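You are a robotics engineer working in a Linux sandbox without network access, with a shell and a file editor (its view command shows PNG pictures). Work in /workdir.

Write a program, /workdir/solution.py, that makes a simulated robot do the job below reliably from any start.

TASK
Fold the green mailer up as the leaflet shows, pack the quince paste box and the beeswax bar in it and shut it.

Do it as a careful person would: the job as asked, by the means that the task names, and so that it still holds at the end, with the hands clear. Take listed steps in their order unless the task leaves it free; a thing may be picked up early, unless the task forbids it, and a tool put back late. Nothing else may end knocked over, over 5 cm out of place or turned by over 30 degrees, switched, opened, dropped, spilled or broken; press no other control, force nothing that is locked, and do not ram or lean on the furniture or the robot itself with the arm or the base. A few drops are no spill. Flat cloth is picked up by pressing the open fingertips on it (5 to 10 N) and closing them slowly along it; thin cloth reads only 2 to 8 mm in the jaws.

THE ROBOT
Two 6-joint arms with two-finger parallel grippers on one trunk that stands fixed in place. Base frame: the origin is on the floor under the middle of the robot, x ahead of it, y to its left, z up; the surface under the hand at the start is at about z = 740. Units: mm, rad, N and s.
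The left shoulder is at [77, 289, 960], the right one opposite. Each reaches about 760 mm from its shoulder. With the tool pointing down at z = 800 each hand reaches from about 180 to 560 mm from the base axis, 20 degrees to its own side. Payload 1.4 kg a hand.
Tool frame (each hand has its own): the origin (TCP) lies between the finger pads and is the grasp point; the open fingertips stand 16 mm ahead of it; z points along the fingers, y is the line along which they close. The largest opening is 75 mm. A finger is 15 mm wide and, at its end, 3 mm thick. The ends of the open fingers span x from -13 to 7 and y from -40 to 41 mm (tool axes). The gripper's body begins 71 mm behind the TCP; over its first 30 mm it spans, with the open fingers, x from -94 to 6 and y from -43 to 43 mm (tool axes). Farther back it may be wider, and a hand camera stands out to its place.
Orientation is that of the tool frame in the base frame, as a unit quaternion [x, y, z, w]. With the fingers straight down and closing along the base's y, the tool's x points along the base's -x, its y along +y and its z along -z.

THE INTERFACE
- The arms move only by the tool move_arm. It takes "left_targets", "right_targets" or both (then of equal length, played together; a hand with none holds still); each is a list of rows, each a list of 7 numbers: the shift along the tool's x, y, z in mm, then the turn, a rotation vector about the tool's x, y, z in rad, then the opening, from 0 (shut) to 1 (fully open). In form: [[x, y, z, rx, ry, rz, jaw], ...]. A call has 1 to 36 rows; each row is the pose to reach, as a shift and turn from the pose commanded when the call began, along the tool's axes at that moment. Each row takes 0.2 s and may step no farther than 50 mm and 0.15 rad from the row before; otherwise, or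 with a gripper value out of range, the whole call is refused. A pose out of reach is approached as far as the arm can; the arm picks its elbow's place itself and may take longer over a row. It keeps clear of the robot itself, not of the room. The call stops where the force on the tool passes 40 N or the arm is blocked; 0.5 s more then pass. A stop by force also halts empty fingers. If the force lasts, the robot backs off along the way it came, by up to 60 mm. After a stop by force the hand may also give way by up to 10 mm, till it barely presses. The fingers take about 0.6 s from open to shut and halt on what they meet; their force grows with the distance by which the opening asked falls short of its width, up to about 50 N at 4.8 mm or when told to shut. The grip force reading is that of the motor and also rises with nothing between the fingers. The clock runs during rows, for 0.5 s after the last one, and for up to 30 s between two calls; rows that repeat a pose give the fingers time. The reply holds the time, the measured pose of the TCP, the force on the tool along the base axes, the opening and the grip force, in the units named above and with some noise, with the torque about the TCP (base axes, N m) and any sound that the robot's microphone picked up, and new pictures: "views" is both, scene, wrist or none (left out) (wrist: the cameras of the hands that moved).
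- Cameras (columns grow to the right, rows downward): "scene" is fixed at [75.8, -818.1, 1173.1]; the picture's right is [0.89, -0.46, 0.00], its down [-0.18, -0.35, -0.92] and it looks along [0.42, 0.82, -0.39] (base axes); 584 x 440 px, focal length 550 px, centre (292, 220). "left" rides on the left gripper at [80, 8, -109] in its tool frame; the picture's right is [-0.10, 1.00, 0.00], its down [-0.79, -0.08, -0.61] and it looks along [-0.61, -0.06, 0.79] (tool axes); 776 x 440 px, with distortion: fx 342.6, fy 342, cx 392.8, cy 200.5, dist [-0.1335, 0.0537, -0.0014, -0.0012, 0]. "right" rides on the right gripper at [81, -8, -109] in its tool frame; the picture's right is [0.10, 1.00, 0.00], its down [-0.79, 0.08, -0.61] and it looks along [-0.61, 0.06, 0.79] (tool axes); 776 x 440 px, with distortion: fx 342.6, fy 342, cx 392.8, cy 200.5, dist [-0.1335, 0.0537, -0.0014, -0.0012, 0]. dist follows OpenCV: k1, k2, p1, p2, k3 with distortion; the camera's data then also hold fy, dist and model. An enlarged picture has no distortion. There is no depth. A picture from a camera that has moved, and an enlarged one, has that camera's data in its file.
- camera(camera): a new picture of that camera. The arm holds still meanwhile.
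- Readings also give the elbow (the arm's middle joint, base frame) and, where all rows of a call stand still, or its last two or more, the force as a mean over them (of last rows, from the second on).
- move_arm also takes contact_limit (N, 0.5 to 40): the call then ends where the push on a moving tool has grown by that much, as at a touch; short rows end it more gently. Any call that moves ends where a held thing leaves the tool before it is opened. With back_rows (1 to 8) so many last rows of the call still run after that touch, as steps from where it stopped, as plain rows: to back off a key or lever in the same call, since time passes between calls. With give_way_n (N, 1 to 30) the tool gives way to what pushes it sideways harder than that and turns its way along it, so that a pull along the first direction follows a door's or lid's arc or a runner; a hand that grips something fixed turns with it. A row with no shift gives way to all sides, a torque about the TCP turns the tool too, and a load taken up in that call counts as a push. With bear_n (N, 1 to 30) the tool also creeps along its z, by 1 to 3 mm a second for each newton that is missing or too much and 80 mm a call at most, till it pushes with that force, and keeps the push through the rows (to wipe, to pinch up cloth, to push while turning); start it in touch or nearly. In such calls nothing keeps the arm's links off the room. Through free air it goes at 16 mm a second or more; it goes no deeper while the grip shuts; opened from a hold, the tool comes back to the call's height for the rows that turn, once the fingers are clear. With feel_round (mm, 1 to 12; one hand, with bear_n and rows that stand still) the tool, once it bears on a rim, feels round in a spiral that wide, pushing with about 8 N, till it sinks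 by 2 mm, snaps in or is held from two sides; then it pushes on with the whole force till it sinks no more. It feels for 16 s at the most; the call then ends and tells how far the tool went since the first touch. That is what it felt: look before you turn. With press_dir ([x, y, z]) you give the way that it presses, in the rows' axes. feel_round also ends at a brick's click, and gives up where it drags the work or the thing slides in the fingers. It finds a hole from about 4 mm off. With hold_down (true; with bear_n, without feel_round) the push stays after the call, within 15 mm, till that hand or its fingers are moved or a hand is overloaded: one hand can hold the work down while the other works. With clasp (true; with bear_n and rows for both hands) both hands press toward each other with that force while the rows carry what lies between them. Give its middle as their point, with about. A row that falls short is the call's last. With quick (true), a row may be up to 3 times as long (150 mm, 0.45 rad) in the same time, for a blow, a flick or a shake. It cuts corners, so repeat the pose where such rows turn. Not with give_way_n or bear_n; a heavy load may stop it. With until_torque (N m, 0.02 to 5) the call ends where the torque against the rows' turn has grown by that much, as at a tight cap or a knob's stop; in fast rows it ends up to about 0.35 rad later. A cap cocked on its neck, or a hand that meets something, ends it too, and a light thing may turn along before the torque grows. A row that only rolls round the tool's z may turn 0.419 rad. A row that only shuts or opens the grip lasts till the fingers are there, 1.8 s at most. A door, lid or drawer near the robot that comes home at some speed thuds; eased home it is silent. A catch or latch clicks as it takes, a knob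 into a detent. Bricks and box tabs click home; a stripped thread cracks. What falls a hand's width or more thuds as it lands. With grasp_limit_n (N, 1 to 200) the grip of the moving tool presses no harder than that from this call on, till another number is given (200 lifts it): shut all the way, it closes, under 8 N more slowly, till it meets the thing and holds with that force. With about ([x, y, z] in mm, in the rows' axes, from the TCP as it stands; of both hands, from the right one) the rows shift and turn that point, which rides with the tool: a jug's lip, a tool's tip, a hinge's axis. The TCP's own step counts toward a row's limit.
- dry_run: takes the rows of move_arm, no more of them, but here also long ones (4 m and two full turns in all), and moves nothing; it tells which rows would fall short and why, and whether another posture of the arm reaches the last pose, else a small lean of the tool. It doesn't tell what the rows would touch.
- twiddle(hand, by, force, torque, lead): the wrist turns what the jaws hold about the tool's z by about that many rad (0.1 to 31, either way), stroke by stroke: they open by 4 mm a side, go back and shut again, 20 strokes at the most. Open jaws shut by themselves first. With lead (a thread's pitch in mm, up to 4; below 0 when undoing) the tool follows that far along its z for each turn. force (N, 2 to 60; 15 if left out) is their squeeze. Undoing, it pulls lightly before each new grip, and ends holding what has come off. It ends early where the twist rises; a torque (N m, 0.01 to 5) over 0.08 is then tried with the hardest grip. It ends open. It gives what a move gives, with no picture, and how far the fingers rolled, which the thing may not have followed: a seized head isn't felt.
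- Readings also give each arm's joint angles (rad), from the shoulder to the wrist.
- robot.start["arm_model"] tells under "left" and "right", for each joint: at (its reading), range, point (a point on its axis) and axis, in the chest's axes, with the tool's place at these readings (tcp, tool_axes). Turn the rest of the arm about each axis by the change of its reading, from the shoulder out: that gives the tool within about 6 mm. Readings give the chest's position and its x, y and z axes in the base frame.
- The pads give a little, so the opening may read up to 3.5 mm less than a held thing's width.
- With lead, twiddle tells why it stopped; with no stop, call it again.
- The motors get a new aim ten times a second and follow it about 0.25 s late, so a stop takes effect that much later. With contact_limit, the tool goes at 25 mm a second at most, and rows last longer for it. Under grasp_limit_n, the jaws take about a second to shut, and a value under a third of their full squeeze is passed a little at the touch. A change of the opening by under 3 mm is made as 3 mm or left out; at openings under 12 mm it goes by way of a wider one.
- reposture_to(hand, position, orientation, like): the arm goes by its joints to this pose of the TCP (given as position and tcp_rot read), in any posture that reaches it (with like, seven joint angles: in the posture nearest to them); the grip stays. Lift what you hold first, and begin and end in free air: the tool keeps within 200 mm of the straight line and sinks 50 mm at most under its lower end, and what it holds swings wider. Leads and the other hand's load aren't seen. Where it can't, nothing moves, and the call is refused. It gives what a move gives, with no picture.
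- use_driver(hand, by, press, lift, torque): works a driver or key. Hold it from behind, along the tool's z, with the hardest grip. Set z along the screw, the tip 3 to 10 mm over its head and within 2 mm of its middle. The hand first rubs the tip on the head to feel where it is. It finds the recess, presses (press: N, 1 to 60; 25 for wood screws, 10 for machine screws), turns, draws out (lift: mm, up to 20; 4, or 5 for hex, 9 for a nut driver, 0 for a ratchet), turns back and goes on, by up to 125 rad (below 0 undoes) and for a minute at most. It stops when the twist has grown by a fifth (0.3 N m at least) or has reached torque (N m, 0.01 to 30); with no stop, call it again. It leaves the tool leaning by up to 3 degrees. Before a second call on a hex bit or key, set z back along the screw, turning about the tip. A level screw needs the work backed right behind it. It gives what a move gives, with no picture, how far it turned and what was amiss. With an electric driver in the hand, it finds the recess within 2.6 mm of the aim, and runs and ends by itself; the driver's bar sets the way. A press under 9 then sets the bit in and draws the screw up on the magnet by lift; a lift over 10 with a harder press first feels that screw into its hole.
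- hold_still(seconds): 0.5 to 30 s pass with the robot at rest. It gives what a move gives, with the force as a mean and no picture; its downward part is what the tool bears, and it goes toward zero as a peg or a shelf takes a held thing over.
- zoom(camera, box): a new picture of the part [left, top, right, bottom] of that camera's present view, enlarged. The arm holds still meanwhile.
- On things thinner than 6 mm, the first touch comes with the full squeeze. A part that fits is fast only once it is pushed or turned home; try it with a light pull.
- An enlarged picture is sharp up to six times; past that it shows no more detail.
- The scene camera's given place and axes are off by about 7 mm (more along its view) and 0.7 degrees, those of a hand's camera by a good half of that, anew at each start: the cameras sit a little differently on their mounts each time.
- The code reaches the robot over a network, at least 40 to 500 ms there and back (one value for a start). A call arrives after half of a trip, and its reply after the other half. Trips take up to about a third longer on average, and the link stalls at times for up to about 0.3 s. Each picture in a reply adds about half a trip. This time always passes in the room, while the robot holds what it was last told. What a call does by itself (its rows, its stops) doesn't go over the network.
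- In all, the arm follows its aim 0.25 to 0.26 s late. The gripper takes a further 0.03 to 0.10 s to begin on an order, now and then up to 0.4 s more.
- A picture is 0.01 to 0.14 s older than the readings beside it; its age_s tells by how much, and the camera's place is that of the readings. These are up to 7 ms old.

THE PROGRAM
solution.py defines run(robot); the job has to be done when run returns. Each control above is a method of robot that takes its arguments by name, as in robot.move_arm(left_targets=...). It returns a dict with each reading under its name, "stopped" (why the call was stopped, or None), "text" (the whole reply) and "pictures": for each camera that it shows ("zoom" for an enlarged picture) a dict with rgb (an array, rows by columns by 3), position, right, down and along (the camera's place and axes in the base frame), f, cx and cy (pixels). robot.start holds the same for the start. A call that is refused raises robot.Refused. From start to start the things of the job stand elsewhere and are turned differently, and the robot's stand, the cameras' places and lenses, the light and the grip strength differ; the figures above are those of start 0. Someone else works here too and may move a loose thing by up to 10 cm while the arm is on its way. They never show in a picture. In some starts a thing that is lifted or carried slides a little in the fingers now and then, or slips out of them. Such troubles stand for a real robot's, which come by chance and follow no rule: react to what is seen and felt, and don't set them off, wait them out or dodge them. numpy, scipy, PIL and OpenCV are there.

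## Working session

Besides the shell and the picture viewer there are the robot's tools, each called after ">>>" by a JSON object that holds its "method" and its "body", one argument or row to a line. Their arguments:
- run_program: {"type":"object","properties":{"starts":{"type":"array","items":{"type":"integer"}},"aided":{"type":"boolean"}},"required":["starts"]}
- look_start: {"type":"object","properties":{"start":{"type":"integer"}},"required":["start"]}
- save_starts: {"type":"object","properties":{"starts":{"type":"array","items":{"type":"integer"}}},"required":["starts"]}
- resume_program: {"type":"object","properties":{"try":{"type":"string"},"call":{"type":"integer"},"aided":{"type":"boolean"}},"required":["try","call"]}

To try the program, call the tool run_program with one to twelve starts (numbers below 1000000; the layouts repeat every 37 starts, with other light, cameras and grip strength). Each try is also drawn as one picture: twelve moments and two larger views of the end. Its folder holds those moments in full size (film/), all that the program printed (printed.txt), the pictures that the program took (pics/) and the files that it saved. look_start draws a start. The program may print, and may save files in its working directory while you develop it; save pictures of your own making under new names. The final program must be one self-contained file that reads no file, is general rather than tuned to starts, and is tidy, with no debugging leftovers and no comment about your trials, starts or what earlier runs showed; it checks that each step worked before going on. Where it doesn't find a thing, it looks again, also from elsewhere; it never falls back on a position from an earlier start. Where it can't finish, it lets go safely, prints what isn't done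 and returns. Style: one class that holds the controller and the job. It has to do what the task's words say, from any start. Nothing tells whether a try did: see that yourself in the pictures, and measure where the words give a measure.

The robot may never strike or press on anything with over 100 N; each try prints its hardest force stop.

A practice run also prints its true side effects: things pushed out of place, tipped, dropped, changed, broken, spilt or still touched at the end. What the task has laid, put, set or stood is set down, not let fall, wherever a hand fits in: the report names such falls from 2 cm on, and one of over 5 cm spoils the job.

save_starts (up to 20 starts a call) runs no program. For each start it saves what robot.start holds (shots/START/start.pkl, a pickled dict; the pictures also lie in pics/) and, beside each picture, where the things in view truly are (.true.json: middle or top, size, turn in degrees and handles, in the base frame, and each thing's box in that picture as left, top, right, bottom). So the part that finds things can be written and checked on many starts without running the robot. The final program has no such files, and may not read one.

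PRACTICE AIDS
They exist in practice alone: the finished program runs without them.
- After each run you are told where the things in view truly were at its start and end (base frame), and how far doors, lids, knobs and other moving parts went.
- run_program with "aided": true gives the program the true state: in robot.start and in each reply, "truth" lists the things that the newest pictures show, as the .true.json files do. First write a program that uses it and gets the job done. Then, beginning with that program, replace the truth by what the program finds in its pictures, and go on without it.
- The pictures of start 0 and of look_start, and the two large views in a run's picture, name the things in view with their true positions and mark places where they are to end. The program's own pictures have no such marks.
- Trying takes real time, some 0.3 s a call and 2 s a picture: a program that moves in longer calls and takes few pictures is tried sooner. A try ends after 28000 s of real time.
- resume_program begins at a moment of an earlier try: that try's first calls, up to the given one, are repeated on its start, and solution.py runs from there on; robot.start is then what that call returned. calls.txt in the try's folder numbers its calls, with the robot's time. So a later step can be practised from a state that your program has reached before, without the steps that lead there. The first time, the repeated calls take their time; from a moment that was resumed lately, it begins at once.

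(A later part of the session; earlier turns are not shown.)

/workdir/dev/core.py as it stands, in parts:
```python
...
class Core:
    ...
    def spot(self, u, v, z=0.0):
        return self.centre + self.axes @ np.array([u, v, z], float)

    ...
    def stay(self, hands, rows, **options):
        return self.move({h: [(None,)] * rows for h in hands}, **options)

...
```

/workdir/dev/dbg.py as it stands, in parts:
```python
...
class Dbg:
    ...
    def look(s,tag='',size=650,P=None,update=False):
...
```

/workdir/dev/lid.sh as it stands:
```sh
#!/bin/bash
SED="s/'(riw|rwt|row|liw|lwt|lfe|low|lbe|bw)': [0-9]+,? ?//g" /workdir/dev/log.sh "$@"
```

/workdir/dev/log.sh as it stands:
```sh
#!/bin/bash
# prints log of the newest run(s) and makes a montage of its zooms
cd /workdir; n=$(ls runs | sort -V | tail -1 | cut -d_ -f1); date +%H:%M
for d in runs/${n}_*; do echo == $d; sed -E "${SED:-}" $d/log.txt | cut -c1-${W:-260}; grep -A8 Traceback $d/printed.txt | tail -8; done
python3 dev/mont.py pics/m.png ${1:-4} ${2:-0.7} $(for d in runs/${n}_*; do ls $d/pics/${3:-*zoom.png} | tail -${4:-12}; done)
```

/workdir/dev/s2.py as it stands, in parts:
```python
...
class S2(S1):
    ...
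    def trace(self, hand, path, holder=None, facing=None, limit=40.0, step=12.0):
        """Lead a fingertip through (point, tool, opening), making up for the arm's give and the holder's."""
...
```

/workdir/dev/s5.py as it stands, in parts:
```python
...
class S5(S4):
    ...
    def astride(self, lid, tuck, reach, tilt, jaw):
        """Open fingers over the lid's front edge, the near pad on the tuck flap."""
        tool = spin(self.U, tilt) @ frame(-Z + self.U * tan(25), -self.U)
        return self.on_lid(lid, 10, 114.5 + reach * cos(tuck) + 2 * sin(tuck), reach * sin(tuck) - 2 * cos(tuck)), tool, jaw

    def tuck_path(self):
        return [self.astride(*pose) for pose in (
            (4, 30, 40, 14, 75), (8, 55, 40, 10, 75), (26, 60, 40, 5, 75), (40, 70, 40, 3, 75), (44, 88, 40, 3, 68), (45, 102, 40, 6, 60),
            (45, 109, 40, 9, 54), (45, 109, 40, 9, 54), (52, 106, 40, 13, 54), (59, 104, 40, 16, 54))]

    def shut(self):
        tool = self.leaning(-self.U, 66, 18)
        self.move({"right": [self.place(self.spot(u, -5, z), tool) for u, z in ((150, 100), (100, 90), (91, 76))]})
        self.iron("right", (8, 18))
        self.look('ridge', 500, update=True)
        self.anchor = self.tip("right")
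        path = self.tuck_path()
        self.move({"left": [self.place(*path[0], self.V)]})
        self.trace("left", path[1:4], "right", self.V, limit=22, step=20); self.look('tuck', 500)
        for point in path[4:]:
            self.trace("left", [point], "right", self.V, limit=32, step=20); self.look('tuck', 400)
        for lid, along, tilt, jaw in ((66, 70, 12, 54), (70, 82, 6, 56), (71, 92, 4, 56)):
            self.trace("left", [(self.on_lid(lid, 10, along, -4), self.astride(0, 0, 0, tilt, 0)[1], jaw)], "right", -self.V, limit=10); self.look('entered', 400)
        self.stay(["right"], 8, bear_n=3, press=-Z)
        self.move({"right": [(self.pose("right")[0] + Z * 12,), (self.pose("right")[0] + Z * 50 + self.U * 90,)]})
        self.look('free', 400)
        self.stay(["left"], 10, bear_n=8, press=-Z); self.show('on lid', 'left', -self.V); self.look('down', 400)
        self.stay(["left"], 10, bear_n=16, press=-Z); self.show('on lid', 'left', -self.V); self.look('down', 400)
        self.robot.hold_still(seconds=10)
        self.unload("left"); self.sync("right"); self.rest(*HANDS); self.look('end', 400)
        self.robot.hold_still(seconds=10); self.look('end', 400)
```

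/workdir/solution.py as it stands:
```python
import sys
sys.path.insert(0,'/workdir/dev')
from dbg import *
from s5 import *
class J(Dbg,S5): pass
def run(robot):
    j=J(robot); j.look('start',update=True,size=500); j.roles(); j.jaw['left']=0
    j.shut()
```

>>> {"method": "resume_program", "body": {
  "try": "057_start0",
  "call": 438,
  "aided": true
}}

```text
start 0: the program ran to its end; ended at 622 s after 42 calls; force stops 0; side effects: none; picture: runs/060_start0/film.png
truly, at the start (base frame, mm): green mailer middle [433.0, -103.0, 741.0], turned -14.0 degrees; quince paste box middle [486.0, 309.0, 749.0], turned 53.0 degrees; green mailer inside top [434.0, -99.0, 743.0], turned -14.0 degrees; beeswax bar middle [346.0, -350.0, 749.0], turned -18.0 degrees; green mailer left lid wing middle [371.0, 101.0, 741.0], turned to 0.0 degrees (shut 90.0, open 0.0); green mailer left back ear middle [338.0, 14.0, 741.0], turned to 0.0 degrees (shut 90.0, open 0.0); green mailer left front ear middle [293.0, -161.0, 741.0], turned to -0.0 degrees (shut 90.0, open 0.0); green mailer left outer wall middle [306.0, -71.0, 741.0], turned to -0.0 degrees (shut 90.0, open 0.0); green mailer lid middle [478.0, 73.0, 741.0], turned to -0.0 degrees (shut 90.0, open 0.0); green mailer left wall top middle [272.0, -62.0, 741.0], turned to 0.0 degrees (shut 90.0, open 0.0); green mailer left inner wall middle [237.0, -53.0, 741.0], turned to 0.0 degrees (shut 90.0, open 0.0); green mailer back wall middle [456.0, -14.0, 741.0], turned to -0.0 degrees (shut 90.0, open 0.0); green mailer front wall middle [411.0, -192.0, 741.0], turned to 0.0 degrees (shut 90.0, open 0.0); green mailer tuck flap middle [499.0, 156.0, 741.0], turned to -0.0 degrees (shut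 90.0, open 0.0); green mailer right lid wing middle [586.0, 45.0, 741.0], turned to 0.0 degrees (shut 90.0, open 0.0); green mailer right front ear middle [528.0, -221.0, 741.0], turned to -0.0 degrees (shut 90.0, open 0.0)
truly, at the end (base frame, mm): green mailer middle [451.0, 2.0, 741.0], turned -93.0 degrees; quince paste box middle [457.0, 29.0, 752.0], turned -4.0 degrees; green mailer inside top [455.0, 2.0, 743.0], turned -93.0 degrees; beeswax bar middle [458.0, -35.0, 752.0], turned -3.0 degrees; green mailer right wall top middle [446.0, -93.0, 806.0], turned to 93.4 degrees (shut 90.0, open 0.0); green mailer right lid wing middle [443.0, -79.0, 820.0], turned to 103.1 degrees (shut 90.0, open 0.0); green mailer left wall top middle [456.0, 97.0, 806.0], turned to 92.3 degrees (shut 90.0, open 0.0); green mailer right outer wall middle [446.0, -96.0, 774.0], turned to 89.6 degrees (shut 90.0, open 0.0); green mailer left lid wing middle [452.0, 84.0, 820.0], turned to 103.0 degrees (shut 90.0, open 0.0); green mailer right inner wall middle [446.0, -89.0, 774.0], turned to 86.0 degrees (shut 90.0, open 0.0); green mailer left outer wall middle [456.0, 101.0, 774.0], turned to 89.6 degrees (shut 90.0, open 0.0); green mailer left inner wall middle [456.0, 93.0, 774.0], turned to 87.0 degrees (shut 90.0, open 0.0); green mailer tuck flap middle [386.0, 6.0, 864.0], turned to 48.7 degrees (shut 90.0, open 0.0); green mailer lid middle [461.0, 2.0, 839.0], turned to 54.6 degrees (shut 90.0, open 0.0); green mailer front wall middle [392.0, 5.0, 774.0], turned to 90.9 degrees (shut 90.0, open 0.0); green mailer back wall middle [509.0, -1.0, 774.0], turned to 91.2 degrees (shut 90.0, open 0.0)
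truly, parts that move: green mailer left lid wing turns from 90 (shut) to 0 (open) degrees: 0 at the start, 0 to 103.3 on the way, 103 at the end; green mailer left back ear turns from 90 (shut) to 0 (open) degrees: 0 at the start, 0 to 89.5 on the way, 89.5 at the end; green mailer left front ear turns from 90 (shut) to 0 (open) degrees: -0 at the start, -0 to 89.5 on the way, 89.5 at the end; green mailer left outer wall turns from 90 (shut) to 0 (open) degrees: -0 at the start, -0 to 89.6 on the way, 89.6 at the end; green mailer lid turns from 90 (shut) to 0 (open) degrees: -0 at the start, -0 to 87.2 on the way, 54.6 at the end; green mailer left wall top turns from 90 (shut) to 0 (open) degrees: 0 at the start, 0 to 92.4 on the way, 92.3 at the end; green mailer left inner wall turns from 90 (shut) to 0 (open) degrees: 0 at the start, 0 to 87 on the way, 87 at the end; green mailer back wall turns from 90 (shut) to 0 (open) degrees: -0 at the start, -0 to 91.2 on the way, 91.2 at the end
```

```bash
cd /workdir && dev/lid.sh 4 0.7 '*zoom.png' 16
```

```text
19:57
== runs/060_start0
# start t None box [450.0, 4.0, 741.0] -93.0 0 {'rlw': 104, 'tf': 50, 'l': 4, 'llw': 103, 'fw': 90, }
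  iron right tip [88.5 -5.1 73. ] lag [ 2.5  0.1 -2.5] F [ 1.4 -0.8  6.6] open 0.0
  iron right tip [85.6 -5.4 71.1] lag [ 5.4  0.4 -5.9] F [ 4.8 -2.1 14.9] open 0.0
# ridge t None box [451.0, 6.0, 741.0] -93.0 0 {'rlw': 103, 'tf': 50, 'l': 4, 'llw': 103, 'fw': 90, }
    at [8, 8, 197] err [-1, 0, -3] lag [0, -3, 3] F [4, 7, 3] holder [86, -6, 70] [7, -1, 19]
    at [9, -31, 173] err [0, 0, -1] lag [0, -3, 5] F [3, 7, 2] holder [86, -6, 70] [6, -1, 19]
    at [9, -54, 145] err [0, -1, 3] lag [0, -2, 3] F [2, 6, 2] holder [86, -7, 70] [7, 0, 19]
# tuck t None box [451.0, 7.0, 741.0] -93.0 0 {'rlw': 103, 'tf': 58, 'l': 45, 'llw': 103, 'fw': 90, }
    at [8, -59, 127] err [-1, -7, 3] lag [1, 4, 0] F [1, 2, 4] holder [86, -7, 70] [7, 0, 20]
# tuck t None box [451.0, 7.0, 741.0] -93.0 0 {'rlw': 103, 'tf': 67, 'l': 52, 'llw': 103, 'fw': 90, }
    at [7, -55, 114] err [-2, -10, -1] lag [3, 14, 1] F [1, -1, 2] holder [86, -7, 70] [6, 0, 18]
# tuck t None box [451.0, 7.0, 741.0] -93.0 0 {'rlw': 103, 'tf': 82, 'l': 55, 'llw': 103, 'fw': 90, }
    at [7, -49, 111] err [-2, -7, -1] lag [5, 23, 2] F [-4, -8, 3] holder [86, -6, 70] [6, -3, 19]
# tuck t None box [451.0, 7.0, 741.0] -93.0 0 {'rlw': 103, 'tf': 95, 'l': 54, 'llw': 103, 'fw': 90, }
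    at [7, -41, 112] err [-1, 0, 0] lag [6, 25, 3] F [-5, -11, 2] holder [86, -7, 70] [8, -1, 21]
# tuck t None box [451.0, 7.0, 741.0] -93.0 0 {'rlw': 103, 'tf': 108, 'l': 53, 'llw': 103, 'fw': 90, }
    at [10, -43, 98] err [1, 6, -3] lag [6, 22, 6] F [2, 1, 2] holder [86, -7, 70] [7, -1, 19]
# tuck t None box [451.0, 7.0, 741.0] -93.0 0 {'rlw': 103, 'tf': 114, 'l': 58, 'llw': 103, 'fw': 90, }
    at [12, -44, 90] err [4, 9, 2] lag [2, 15, 5] F [2, 1, 2] holder [86, -7, 70] [7, 0, 18]
# tuck t None box [451.0, 7.0, 741.0] -93.0 0 {'rlw': 103, 'tf': 114, 'l': 58, 'llw': 103, 'fw': 90, }
    at [12, 4, 103] err [4, 8, 4] lag [-3, 1, 1] F [2, 2, 1] holder [86, -7, 70] [6, -1, 20]
# entered t None box [451.0, 7.0, 741.0] -93.0 0 {'rlw': 103, 'tf': 108, 'l': 57, 'llw': 103, 'fw': 90, }
    at [10, -10, 103] err [2, 7, 4] lag [-5, -7, -3] F [-1, -3, 1] holder [86, -7, 70] [7, -3, 19]
# entered t None box [451.0, 7.0, 741.0] -93.0 0 {'rlw': 103, 'tf': 80, 'l': 62, 'llw': 103, 'fw': 90, }
    at [7, -23, 100] err [-1, 4, 0] lag [-5, -12, -3] F [2, 4, 0] holder [86, -7, 70] [6, -2, 19]
# entered t None box [451.0, 7.0, 741.0] -93.0 0 {'rlw': 103, 'tf': 62, 'l': 67, 'llw': 103, 'fw': 90, }
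# free t None box [450.0, 2.0, 741.0] -93.0 0 {'rlw': 103, 'tf': 61, 'l': 67, 'llw': 103, 'fw': 90, }
  on lid left tip [  6.2 -29.1  79.2] lag [-3.4 -5.6 -2.6] F [0.5 0.1 2.8] open 54.4
# down t None box [450.0, 2.0, 741.0] -93.0 0 {'rlw': 103, 'tf': 61, 'l': 81, 'llw': 103, 'fw': 90, }
  on lid left tip [  6.8 -29.9  67.9] lag [-4.  -4.8 -4.4] F [-2.9 -5.  18. ] open 56.9
# down t None box [451.0, 2.0, 741.0] -93.0 0 {'rlw': 103, 'tf': 41, 'l': 87, 'llw': 103, 'fw': 91, }
# end t None box [451.0, 2.0, 741.0] -93.0 0 {'rlw': 103, 'tf': 49, 'l': 55, 'llw': 103, 'fw': 91, }
# end t None box [451.0, 2.0, 741.0] -93.0 0 {'rlw': 103, 'tf': 49, 'l': 55, 'llw': 103, 'fw': 91, }
```

```bash
cd /workdir && python3 - <<'E'
s=open('dev/s5.py').read()
s=s.replace('''(45, 109, 40, 9, 54), (45, 109, 40, 9, 54), (52, 106, 40, 13, 54), (59, 104, 40, 16, 54))]''','''(45, 109, 40, 9, 54), (45, 109, 40, 9, 54))]''')
a=s.index('        for lid, along, tilt, jaw in ((66'); b=s.index('        self.stay(["right"], 8, bear_n=3')
s=s[:a]+'''        for v, z, tilt, facing, limit in ((-47, 95, 13, 1, 14), (-50, 82, 15, 1, 16), (-52, 72, 16, 1, 16), (-8, 87, 8, -1, 5), (-28, 89, 0, -1, 8)):
            self.trace("left", [(self.spot(10, v, z), self.astride(0, 0, 0, tilt, 0)[1], 54)], "right", facing * self.V, limit=limit); self.look('entered', 400)
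'''+s[b:]
open('dev/s5.py','w').write(s)
E
```

```text
(no output)
```

>>> {"method": "resume_program", "body": {
  "try": "057_start0",
  "call": 438,
  "aided": true
}}

```text
start 0: the program ran to its end; ended at 622 s after 42 calls; force stops 0; side effects: none; picture: runs/061_start0/film.png
truly, at the start (base frame, mm): green mailer middle [433.0, -103.0, 741.0], turned -14.0 degrees; quince paste box middle [486.0, 309.0, 749.0], turned 53.0 degrees; green mailer inside top [434.0, -99.0, 743.0], turned -14.0 degrees; beeswax bar middle [346.0, -350.0, 749.0], turned -18.0 degrees; green mailer left lid wing middle [371.0, 101.0, 741.0], turned to 0.0 degrees (shut 90.0, open 0.0); green mailer left back ear middle [338.0, 14.0, 741.0], turned to 0.0 degrees (shut 90.0, open 0.0); green mailer left front ear middle [293.0, -161.0, 741.0], turned to -0.0 degrees (shut 90.0, open 0.0); green mailer left outer wall middle [306.0, -71.0, 741.0], turned to -0.0 degrees (shut 90.0, open 0.0); green mailer lid middle [478.0, 73.0, 741.0], turned to -0.0 degrees (shut 90.0, open 0.0); green mailer left wall top middle [272.0, -62.0, 741.0], turned to 0.0 degrees (shut 90.0, open 0.0); green mailer left inner wall middle [237.0, -53.0, 741.0], turned to 0.0 degrees (shut 90.0, open 0.0); green mailer back wall middle [456.0, -14.0, 741.0], turned to -0.0 degrees (shut 90.0, open 0.0); green mailer front wall middle [411.0, -192.0, 741.0], turned to 0.0 degrees (shut 90.0, open 0.0); green mailer tuck flap middle [499.0, 156.0, 741.0], turned to -0.0 degrees (shut 90.0, open 0.0); green mailer right lid wing middle [586.0, 45.0, 741.0], turned to 0.0 degrees (shut 90.0, open 0.0); green mailer right front ear middle [528.0, -221.0, 741.0], turned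 to -0.0 degrees (shut 90.0, open 0.0)
truly, at the end (base frame, mm): green mailer middle [448.0, 3.0, 741.0], turned -93.0 degrees; quince paste box middle [454.0, 30.0, 752.0], turned -4.0 degrees; green mailer inside top [452.0, 3.0, 743.0], turned -93.0 degrees; beeswax bar middle [455.0, -33.0, 752.0], turned -3.0 degrees; green mailer right wall top middle [443.0, -92.0, 806.0], turned to 93.6 degrees (shut 90.0, open 0.0); green mailer left wall top middle [453.0, 98.0, 806.0], turned to 92.3 degrees (shut 90.0, open 0.0); green mailer right outer wall middle [443.0, -95.0, 774.0], turned to 89.6 degrees (shut 90.0, open 0.0); green mailer left outer wall middle [453.0, 101.0, 774.0], turned to 89.6 degrees (shut 90.0, open 0.0); green mailer right inner wall middle [443.0, -88.0, 774.0], turned to 85.8 degrees (shut 90.0, open 0.0); green mailer left inner wall middle [453.0, 94.0, 774.0], turned to 87.1 degrees (shut 90.0, open 0.0); green mailer right lid wing middle [445.0, -78.0, 781.0], turned to 103.2 degrees (shut 90.0, open 0.0); green mailer left lid wing middle [454.0, 84.0, 781.0], turned to 103.1 degrees (shut 90.0, open 0.0); green mailer front wall middle [389.0, 6.0, 774.0], turned to 89.4 degrees (shut 90.0, open 0.0); green mailer tuck flap middle [392.0, 6.0, 773.0], turned to 88.1 degrees (shut 90.0, open 0.0); green mailer lid middle [449.0, 3.0, 804.0], turned to 91.5 degrees (shut 90.0, open 0.0); green mailer back wall middle [507.0, 0.0, 774.0], turned to 90.8 degrees (shut 90.0, open 0.0)
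truly, parts that move: green mailer left lid wing turns from 90 (shut) to 0 (open) degrees: 0 at the start, 0 to 103.3 on the way, 103.1 at the end; green mailer left back ear turns from 90 (shut) to 0 (open) degrees: 0 at the start, 0 to 89.5 on the way, 89.5 at the end; green mailer left front ear turns from 90 (shut) to 0 (open) degrees: -0 at the start, -0 to 89.5 on the way, 89.5 at the end; green mailer left outer wall turns from 90 (shut) to 0 (open) degrees: -0 at the start, -0 to 89.6 on the way, 89.6 at the end; green mailer lid turns from 90 (shut) to 0 (open) degrees: -0 at the start, -0 to 91.5 on the way, 91.5 at the end; green mailer left wall top turns from 90 (shut) to 0 (open) degrees: 0 at the start, 0 to 92.4 on the way, 92.3 at the end; green mailer left inner wall turns from 90 (shut) to 0 (open) degrees: 0 at the start, 0 to 87.1 on the way, 87.1 at the end; green mailer back wall turns from 90 (shut) to 0 (open) degrees: -0 at the start, -0 to 91.2 on the way, 90.8 at the end
```

```bash
cd /workdir && dev/lid.sh 4 0.7 '*zoom.png' 12
```

```text
20:00
== runs/061_start0
# start t None box [450.0, 4.0, 741.0] -93.0 0 {'rlw': 104, 'tf': 50, 'l': 4, 'llw': 103, 'fw': 90, }
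  iron right tip [88.6 -4.4 73. ] lag [ 2.4 -0.6 -2.6] F [ 1.1 -1.6  6.6] open 0.0
  iron right tip [85.4 -5.  71.1] lag [ 5.6 -0.  -6. ] F [ 5.4 -2.1 15.1] open 0.0
# ridge t None box [451.0, 6.0, 741.0] -93.0 0 {'rlw': 103, 'tf': 50, 'l': 4, 'llw': 103, 'fw': 90, }
    at [8, 8, 197] err [-1, 0, -3] lag [1, -3, 4] F [4, 7, 3] holder [86, -6, 70] [7, -1, 19]
    at [9, -32, 173] err [1, -1, -1] lag [0, -3, 5] F [4, 7, 2] holder [86, -6, 70] [7, -1, 20]
    at [10, -54, 145] err [1, -1, 3] lag [0, -2, 3] F [1, 4, 2] holder [86, -6, 70] [6, 0, 19]
# tuck t None box [451.0, 7.0, 741.0] -93.0 0 {'rlw': 103, 'tf': 59, 'l': 44, 'llw': 103, 'fw': 90, }
    at [8, -58, 127] err [-1, -6, 4] lag [0, 4, -1] F [0, 1, 3] holder [86, -6, 70] [7, -1, 19]
# tuck t None box [451.0, 7.0, 741.0] -93.0 0 {'rlw': 103, 'tf': 68, 'l': 51, 'llw': 103, 'fw': 90, }
    at [8, -55, 114] err [-1, -10, -1] lag [1, 14, 0] F [-1, -1, 4] holder [86, -6, 70] [6, -1, 19]
# tuck t None box [451.0, 7.0, 741.0] -93.0 0 {'rlw': 103, 'tf': 82, 'l': 54, 'llw': 103, 'fw': 90, }
    at [7, -48, 110] err [-1, -7, -2] lag [3, 22, 2] F [-3, -7, 3] holder [86, -6, 70] [7, -2, 20]
# tuck t None box [451.0, 7.0, 741.0] -93.0 0 {'rlw': 103, 'tf': 97, 'l': 55, 'llw': 103, 'fw': 90, }
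    at [8, -41, 112] err [-1, 0, 0] lag [4, 24, 3] F [-5, -11, 2] holder [86, -6, 70] [8, -2, 20]
# tuck t None box [451.0, 7.0, 741.0] -93.0 0 {'rlw': 103, 'tf': 108, 'l': 52, 'llw': 103, 'fw': 90, }
    at [8, -49, 91] err [0, -1, -4] lag [3, 15, 6] F [-1, -4, 1] holder [86, -6, 70] [7, -1, 20]
# entered t None box [451.0, 7.0, 741.0] -93.0 0 {'rlw': 103, 'tf': 107, 'l': 63, 'llw': 103, 'fw': 90, }
    at [9, -50, 83] err [0, 0, 1] lag [2, 15, 5] F [2, 1, 2] holder [86, -6, 70] [6, 0, 19]
# entered t None box [451.0, 7.0, 741.0] -93.0 0 {'rlw': 103, 'tf': 106, 'l': 67, 'llw': 103, 'fw': 90, }
    at [9, -51, 74] err [1, 1, 2] lag [2, 14, 2] F [0, -2, 5] holder [86, -6, 70] [7, -1, 20]
# entered t None box [451.0, 7.0, 741.0] -93.0 0 {'rlw': 103, 'tf': 106, 'l': 72, 'llw': 103, 'fw': 90, }
    at [11, -1, 90] err [2, 7, 3] lag [-2, -3, -1] F [-2, -5, 2] holder [86, -6, 70] [7, -1, 19]
# entered t None box [451.0, 7.0, 741.0] -93.0 0 {'rlw': 103, 'tf': 103, 'l': 69, 'llw': 103, 'fw': 90, }
    at [11, -14, 92] err [2, 14, 3] lag [-4, -17, -4] F [0, 1, 2] holder [86, -6, 70] [7, 0, 19]
# entered t None box [451.0, 7.0, 741.0] -93.0 0 {'rlw': 103, 'tf': 103, 'l': 70, 'llw': 103, 'fw': 90, }
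# free t None box [448.0, 3.0, 741.0] -93.0 0 {'rlw': 103, 'tf': 103, 'l': 70, 'llw': 103, 'fw': 89, }
  on lid left tip [ 10.6 -23.2  72.4] lag [-4.1 -8.2 -2.8] F [0.2 0.5 2.9] open 54.4
# down t None box [448.0, 3.0, 741.0] -93.0 0 {'rlw': 103, 'tf': 94, 'l': 86, 'llw': 103, 'fw': 89, }
  on lid left tip [ 10.6 -23.4  62.6] lag [-4.  -8.  -4.8] F [-1.9 -2.8 16.5] open 54.0
# down t None box [448.0, 3.0, 741.0] -93.0 0 {'rlw': 103, 'tf': 88, 'l': 92, 'llw': 103, 'fw': 89, }
# end t None box [448.0, 3.0, 741.0] -93.0 0 {'rlw': 103, 'tf': 88, 'l': 92, 'llw': 103, 'fw': 89, }
# end t None box [448.0, 3.0, 741.0] -93.0 0 {'rlw': 103, 'tf': 88, 'l': 92, 'llw': 103, 'fw': 89, }
```

View /workdir/pics/m.png

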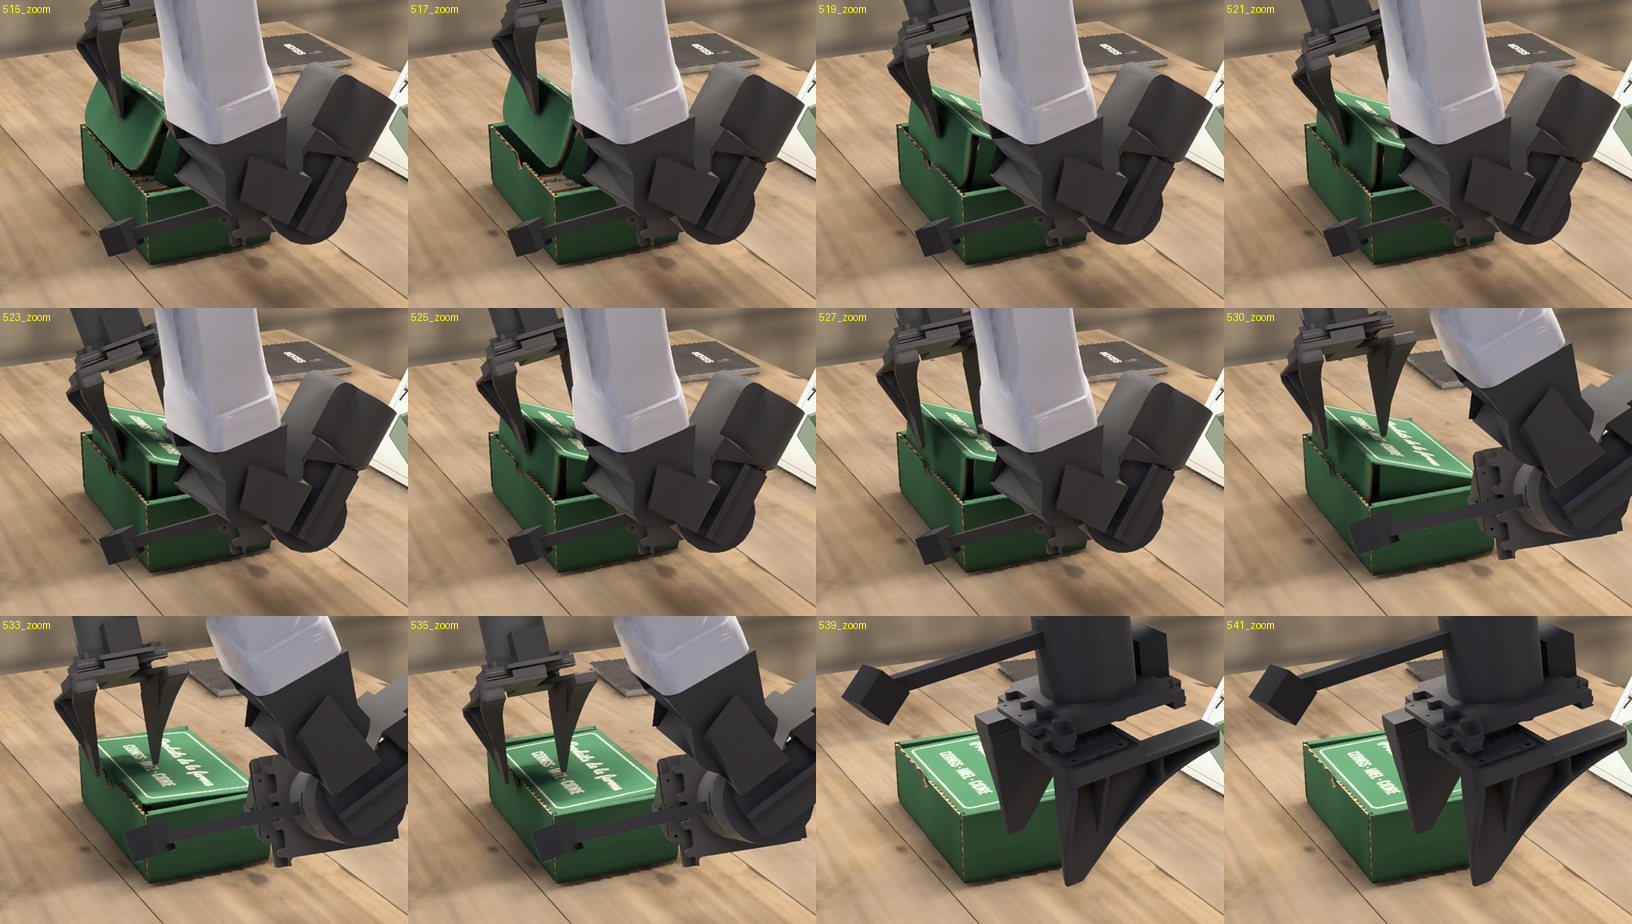

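View /workdir/runs/061_start0/film.png

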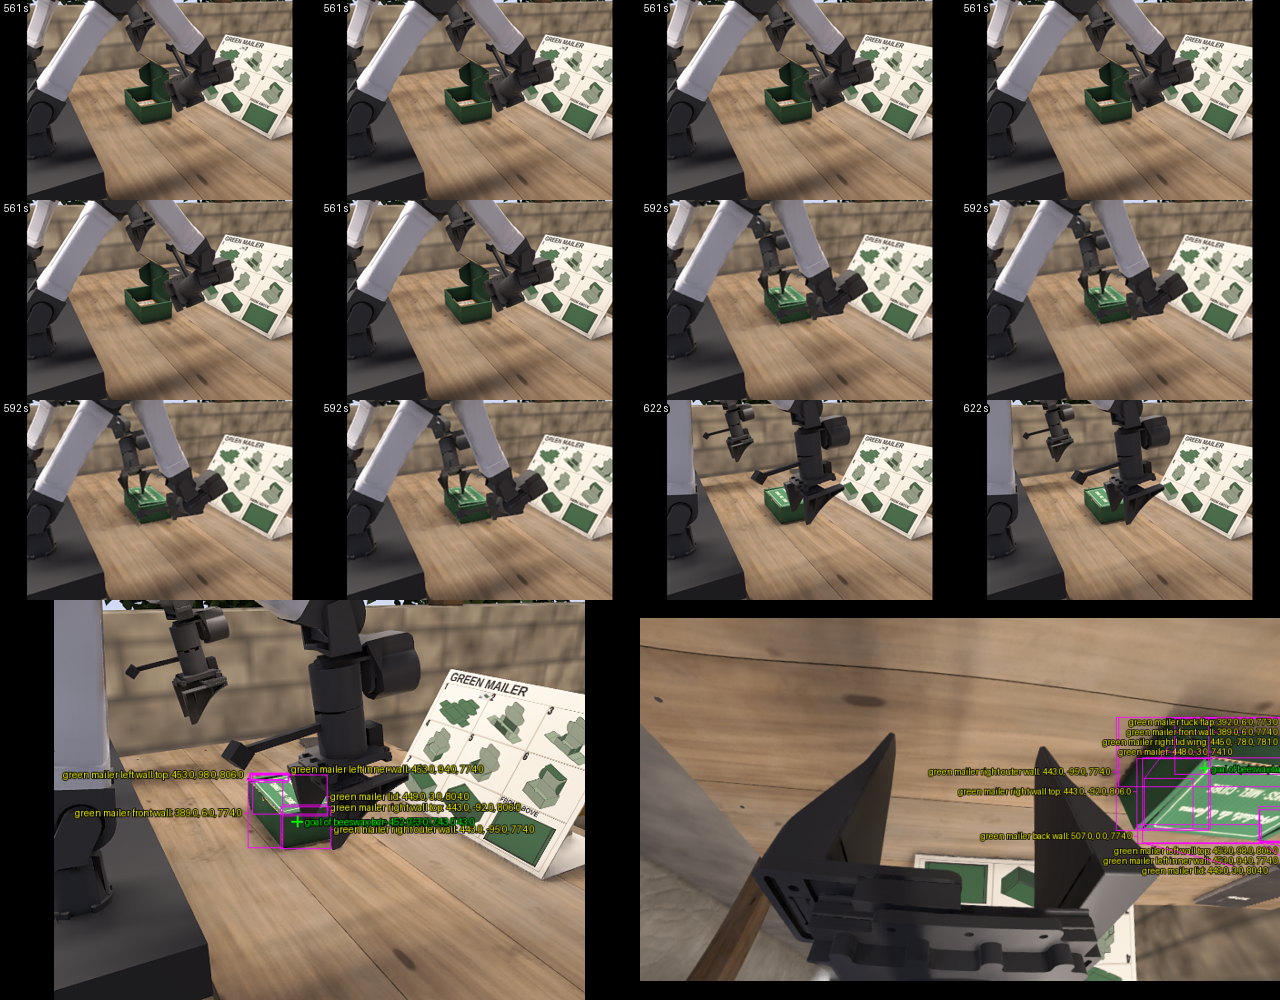

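```bash
cd /workdir; cat dev/top.py dev/rect.py dev/kin.py; ls runs; du -sh runs
```

```text
import numpy as np,pickle,cv2,sys
def project(c,P):
    d=P-np.array(c['position']); z=d@np.array(c['along']); x=d@np.array(c['right'])/z; y=d@np.array(c['down'])/z
    r2=x*x+y*y; ok=(z>20)&(r2<2.2)
    if c.get('dist') is not None:
        k1,k2,p1,p2,k3=c['dist']; s=1+k1*r2+k2*r2*r2
        x,y=x*s+2*p1*x*y+p2*(r2+2*x*x),y*s+p1*(r2+2*y*y)+2*p2*x*y
    return c['cx']+c['f']*x,c['cy']+c.get('fy',c['f'])*y,ok
def top(c,s=4):
    X,Y=np.meshgrid(np.arange(1000,0,-s),np.arange(640,-640,-s),indexing='ij')
    u,v,ok=project(c,np.stack([X,Y,np.full(X.shape,741.)],-1))
    im=cv2.remap(np.ascontiguousarray(c['rgb']),u.astype('f'),v.astype('f'),cv2.INTER_LINEAR); im[~ok]=0
    return im
if __name__=='__main__':
    tiles=[]
    for k in range(20):
        s=pickle.load(open(f'/workdir/shots/{k}/start.pkl','rb'))
        im=top(s['pictures']['scene'])
        for h in ('left','right'):
            w=top(s['pictures'][h]); m=(w.astype(int).max(-1)-w.min(-1)>22)|((im.max(-1)<70)&(w.max(-1)>0)); im[m]=w[m]
        for x in (200,400,700): im[(1000-x)//4,::3]=(255,255,0) if x!=400 else (0,255,255)
        im[::3,160]=(0,255,255)
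        cv2.putText(im,str(k),(4,18),0,.6,(255,0,255),2); tiles.append(im)
    cv2.imwrite('/workdir/pics/m.png',np.vstack([np.hstack(tiles[i:i+5]) for i in range(0,20,5)])[...,::-1])
import numpy as np,pickle,cv2,json,top
from core import *
from PIL import Image
k=2.6
V,U=np.meshgrid(np.arange(315,-130,-1/k),np.arange(-255,255,1/k),indexing='ij')
P=np.stack([U,V,0*U],-1)@spin(Z,-77).T+[279,91,743]
out=np.zeros((*U.shape,3),'u1')
for n in (1,2,3):
    c=json.load(open(f'/workdir/runs/022_start1/pics/00{n}_zoom.json')); rgb=np.array(Image.open(f'/workdir/runs/022_start1/pics/00{n}_zoom.png').convert('RGB'))
    u,v,ok=top.project(c,P); im=cv2.remap(rgb,u.astype('f'),v.astype('f'),cv2.INTER_CUBIC); m=(u>1)&(v>1)&(u<582)&(v<438); out[m]=im[m]
cv2.imwrite('/workdir/pics/m.png',out[...,::-1]); print(out.shape)
import numpy as np
Z=np.array([0,0,1.])
LO=np.array([-2.583,-1.536,0.035,-1.536,-1.536,-2.059]); HI=np.array([3.019,2.059,3.054,1.536,1.536,2.059])
def ik(h,p,R):
    """joint angles, margin (rad; <0 infeasible), elbow, j4, wrist"""
    s=1 if h=='left' else -1
    W=p-166.7*R[:,2]-43.8*R[:,0]; o=np.array([60,300.*s,960]); d=W-o
    q1=np.arctan2(d[1],d[0]); e=np.array([np.cos(q1),np.sin(q1),0]); n=np.cross(Z,e)
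    z=R[:,2]; a=np.arctan2(z@e,z[2])%(2*np.pi); l=e*np.sin(a)+Z*np.cos(a)
    ax5=e*np.cos(a)-Z*np.sin(a)
    q5=np.arctan2(np.cross(l,z)@ax5,l@z)
    q6=np.arctan2(np.cross(ax5,R[:,0])@z,ax5@R[:,0])
    J4=W-74*l; r=(J4-o)@e-20; hh=J4[2]-960; D=np.hypot(r,hh)
    c=(D*D-264**2-252.2**2)/(2*264*252.2)
    if abs(c)>1: return None,-(D-516.2)/100-0.3,None,J4,W
    b=np.arccos(c); q2=np.arctan2(r,hh)-np.arctan2(252.2*np.sin(b),264+252.2*np.cos(b)); q3=b+0.2402
    q=np.array([q1,q2,q3,a-q2-q3,q5,q6])
    m=min((q-LO).min(),(HI-q).min(),b)
    return q,m,o+e*(20+264*np.sin(q2))+Z*264*np.cos(q2),J4,W
if __name__=='__main__':
    import pickle
    from scipy.spatial.transform import Rotation as Rot
    for k in (0,4,7):
        s=pickle.load(open(f'/workdir/shots/{k}/start.pkl','rb'))
        for h in ('left','right'):
            print(np.round(ik(h,np.array(s[h+'_position']),Rot.from_quat(s[h+'_tcp_rot']).as_matrix())[0],3),s[h+'_joint angles'],s['arm_model'][h]['range'][0],s['arm_model'][h]['point'][0],s['chest position'])
002_start0
003_start19
004_start19
005_start4
006_start4
007_start5
008_start5
009_start5
010_start5
011_start5
012_start5
013_start5
014_start5
015_start5
016_start5
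017_start0
018_start4
018_start5
019_start115
019_start4
019_start41
019_start78
020_start4
021_start78
022_start0
022_start1
022_start38
022_start75
023_start0
023_start37
024_start0
024_start1
024_start3
024_start9
025_start0
026_start0
027_start0
028_start0
029_start0
030_start0
031_start0
032_start0
033_start0
034_start0
035_start0
036_start0
037_start0
038_start0
039_start0
040_start0
041_start0
042_start0
043_start0
044_start0
045_start0
046_start0
047_start0
048_start0
049_start0
050_start0
051_start0
052_start0
053_start0
054_start0
055_start0
056_start0
057_start0
058_start0
059_start0
060_start0
061_start0
618M	runs
```

```bash
cd /workdir
cp dev/s5.py dev/s5_061.py; cat dev/probe_fit4.py; echo ------; cat dev/probe_fit3.py | head -70; ls runs/019_start4 runs/019_start4/pics | head -50; cat runs/019_start4/solution.py 2>/dev/null | head -60
```

```text
from lib import *
S,B=pickle.load(open('probe_pts.pkl','rb'))
def pts(h,p,R):
    q,m,E,J4,W=ik(h,p,R)
    return dict(tcp=p,body=p+R@[-44,0,-86],W=W,J4=J4,cam=p+R@[80,0,-109],rack=p+R@[-94,0,-86],fa=(E+2*J4)/3,E=E)
M=Rz(-99);U,V=M[:,0],M[:,1];c=np.array([395,-9,740.]);W=lambda *p:c+M@np.array(p,float)
RA=frame(-Z+U*T(30)-V*T(15),-U); a=pts('left',*at(W(0,50,0),RA,(7,0,16))[:2])
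RB=frame(-Z+V*T(15)-U*T(12),U+V*T(10)); b=pts('right',*at(W(40,-134,40),RB,padcorner(RB,V))[:2])
RB=frame(-Z+V*T(5)-U*T(12),U+V*T(10)); b2=pts('right',*at(W(30,-105,35),RB,(7,0,16))[:2])
for k in a: print(k,a[k],b[k],b2[k])
o=[]
for s in S:
    a,b=pts('left',s[0],s[1]),pts('right',s[3],s[4])
    D={(k,j):np.linalg.norm(a[k]-b[j]) for k in a for j in b}
    o.append((D['body','body'],D['W','W'],D['J4','J4'],D['tcp','tcp'],min(D['cam',k] for k in a),min(D[k,'cam'] for k in a),s[2],s[5],*(s[1].T@(b['body']-a['body'])),*(s[4].T@(a['body']-b['body']))))
o=np.array(sorted(o)); print(o[:12].round()); print(o[-25:].round())
------
from lib import *
from scipy.optimize import least_squares
S,B=pickle.load(open('probe_pts.pkl','rb'))
def pts(h,p,R):
    q,m,E,J4,W=ik(h,p,R)
    return dict(tcp=p,body=p+R@[-44,0,-86],W=W,J4=J4,cam=p+R@[80,0,-109],rack=p+R@[-94,0,-86],fa=(E+2*J4)/3)
a=[pts('left',s[0],s[1]) for s in S]; b=[pts('right',s[3],s[4]) for s in S]
ks=list(a[0])
print(ks)
for k in ks:
    print(k.ljust(5),[tuple(np.percentile([min(np.linalg.norm(x[k]-y[j]),np.linalg.norm(x[j]-y[k])) for x,y in zip(a,b)],[0,10]).round().astype(int).tolist()) for j in ks])
print('body')
for p,R,j in sorted(B,key=lambda t:t[0][1]):
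    x=pts('right',p,R); print(*[f"{k}{np.round(x[k]).astype(int)}" for k in ('tcp','body','W','cam','rack')],j)
runs/019_start4:
calls.txt
film
film.png
log.txt
pics
printed.txt
solution.py

runs/019_start4/pics:
000_left.json
000_left.png
000_right.json
000_right.png
000_scene.json
000_scene.png
008_zoom.json
008_zoom.png
011_zoom.json
011_zoom.png
013_zoom.json
013_zoom.png
019_zoom.json
019_zoom.png
021_zoom.json
021_zoom.png
023_zoom.json
023_zoom.png
import sys,os,time
sys.path.insert(0,'/workdir/dev')
from lib import *
def run(robot):
    quiet()
    try: go(robot)
    finally: sys.stdout.flush()
def go(robot):
    b=Bot(robot); k=variant()
    c,M=mailer(b); W=lambda *p:c+M@np.array(p,float); U,V=M[:,0],M[:,1]
    arc=lambda L,top,rel:[Z*L*np.sin(a)+V*(L*(1-np.cos(a))-rel*a/np.radians(top)) for a in np.radians(np.linspace(0,top,3)[1:])]
    if k<3:
        RA=frame(-Z+U*T(30)-V*T(15),-U)
        RB=frame(-Z+V*T(5 if k<2 else 15)-U*T(12),U+V*T(10)); jaw=0 if k<2 else 1
        off=(7,np.sign(RB[:,1]@V)*3,16) if k<2 else padcorner(RB,V)
        b.move({'left':[at(W(-40,30,90),RA),at(W(0,50,10),RA,(7,0,16))],'right':[at(W(120,-136,120),RB,off,jaw)]})
        press(b,'left',25,rows=10,hold_down=True); short(b,'left','hold'); print()
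        for i in range(2):
            b.move({'right':[at(W(30,-134,40),RB,off,jaw),at(W(30,-134,4),RB,off,jaw)]})
            press(b,'right',4,rows=6); t0=tipz(b,'right',off); print('land',t0,b.last['right_contact_force'])
            rel(b,'right',V*(38+6*i),bear=2.5,step=5); print('in',(tipz(b,'right',off)-t0)@M,b.last['right_contact_force']); b.show('',['right']); look(b,W(30,-110,20),200)
            p=np.r_[b.cmd['right'][0][:2],b.pose('right')[0][2]]; b.cmd['right']=(p,RB)
            if k==1:
                for j in range(5):
                    rel(b,'right',Z*4,step=4); print('up',(tipz(b,'right',off)-t0)@M,b.last['right_contact_force'],end=''); look(b,W(30,-110,20),200)
            else:
                b.move({'right':[(p+d,) for d in arc(65,40,22)]},step=25); print('top',(tipz(b,'right',off)-t0)@M,b.last['right_contact_force'],end=''); look(b,W(30,-110,20),200)
            rel(b,'right',-V*45,step=15); sync(b,'right'); look(b,W(30,-110,20),200)
            c,M=mailer(b); U,V=M[:,0],M[:,1]
            if b.angles().get('front wall',0)>8: break
        return
    Rl=lambda a:frame(-Z+V*T(a)-U*T(10),U)
    o=padcorner(Rl(0),V); i_=(7,-o[1],16)
    b.move({'right':[at(W(35,-129,60),Rl(10),o,1),at(W(35,-129,4),Rl(10),o,1)]})
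    press(b,'right',6,rows=7); z1=tipz(b,'right',o)[2]; sync(b,'right'); rel(b,'right',Z*10)
    b.move({'right':[at(W(35,-54,12),Rl(-8),i_,1),at(W(35,-54,7),Rl(-8),i_,1)]})
    press(b,'right',6,rows=7); z2=tipz(b,'right',i_)[2]; sync(b,'right'); rel(b,'right',Z*8)
    a=np.degrees((z2-z1)/75); print(z1,z2,a)
    for i,g in enumerate((8,14)):
        b.move({'right':[at(W(35,-54,14),Rl(a),i_,1),at(W(35,-54,z2-740+2),Rl(a),i_,1)]})
        press(b,'right',22,rows=10,hold_down=True); print('down',tipz(b,'right',o),tipz(b,'right',i_),b.last['right_contact_force'],b.last['right_moment']); look(b,W(30,-100,20),200)
        p,R=b.cmd['right']
        b.move({'right':[(p,R,0.7)]*3},grasp_limit_n=g); print('shut',b.last['right_opening'],b.last['right_finger_force'],b.last['right_contact_force']); look(b,W(30,-100,20),200)
        P=p+R@np.array(i_,float)
        b.move({'right':[at(P,Rl(a-32),i_,0.7)]},turn=0.149); print('roll',b.last['right_opening'],b.last['right_finger_force'],b.last['right_contact_force'],tipz(b,'right',o),tipz(b,'right',i_)); look(b,W(30,-100,20),200)
        b.move({'right':[at(P-V*8+Z*25,Rl(a-32),i_,1)]*2}); sync(b,'right'); rel(b,'right',-V*30+Z*30); look(b,W(30,-100,20),200)
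        c,M=mailer(b); U,V=M[:,0],M[:,1]
        if b.angles().get('front wall',0)>8: break
```

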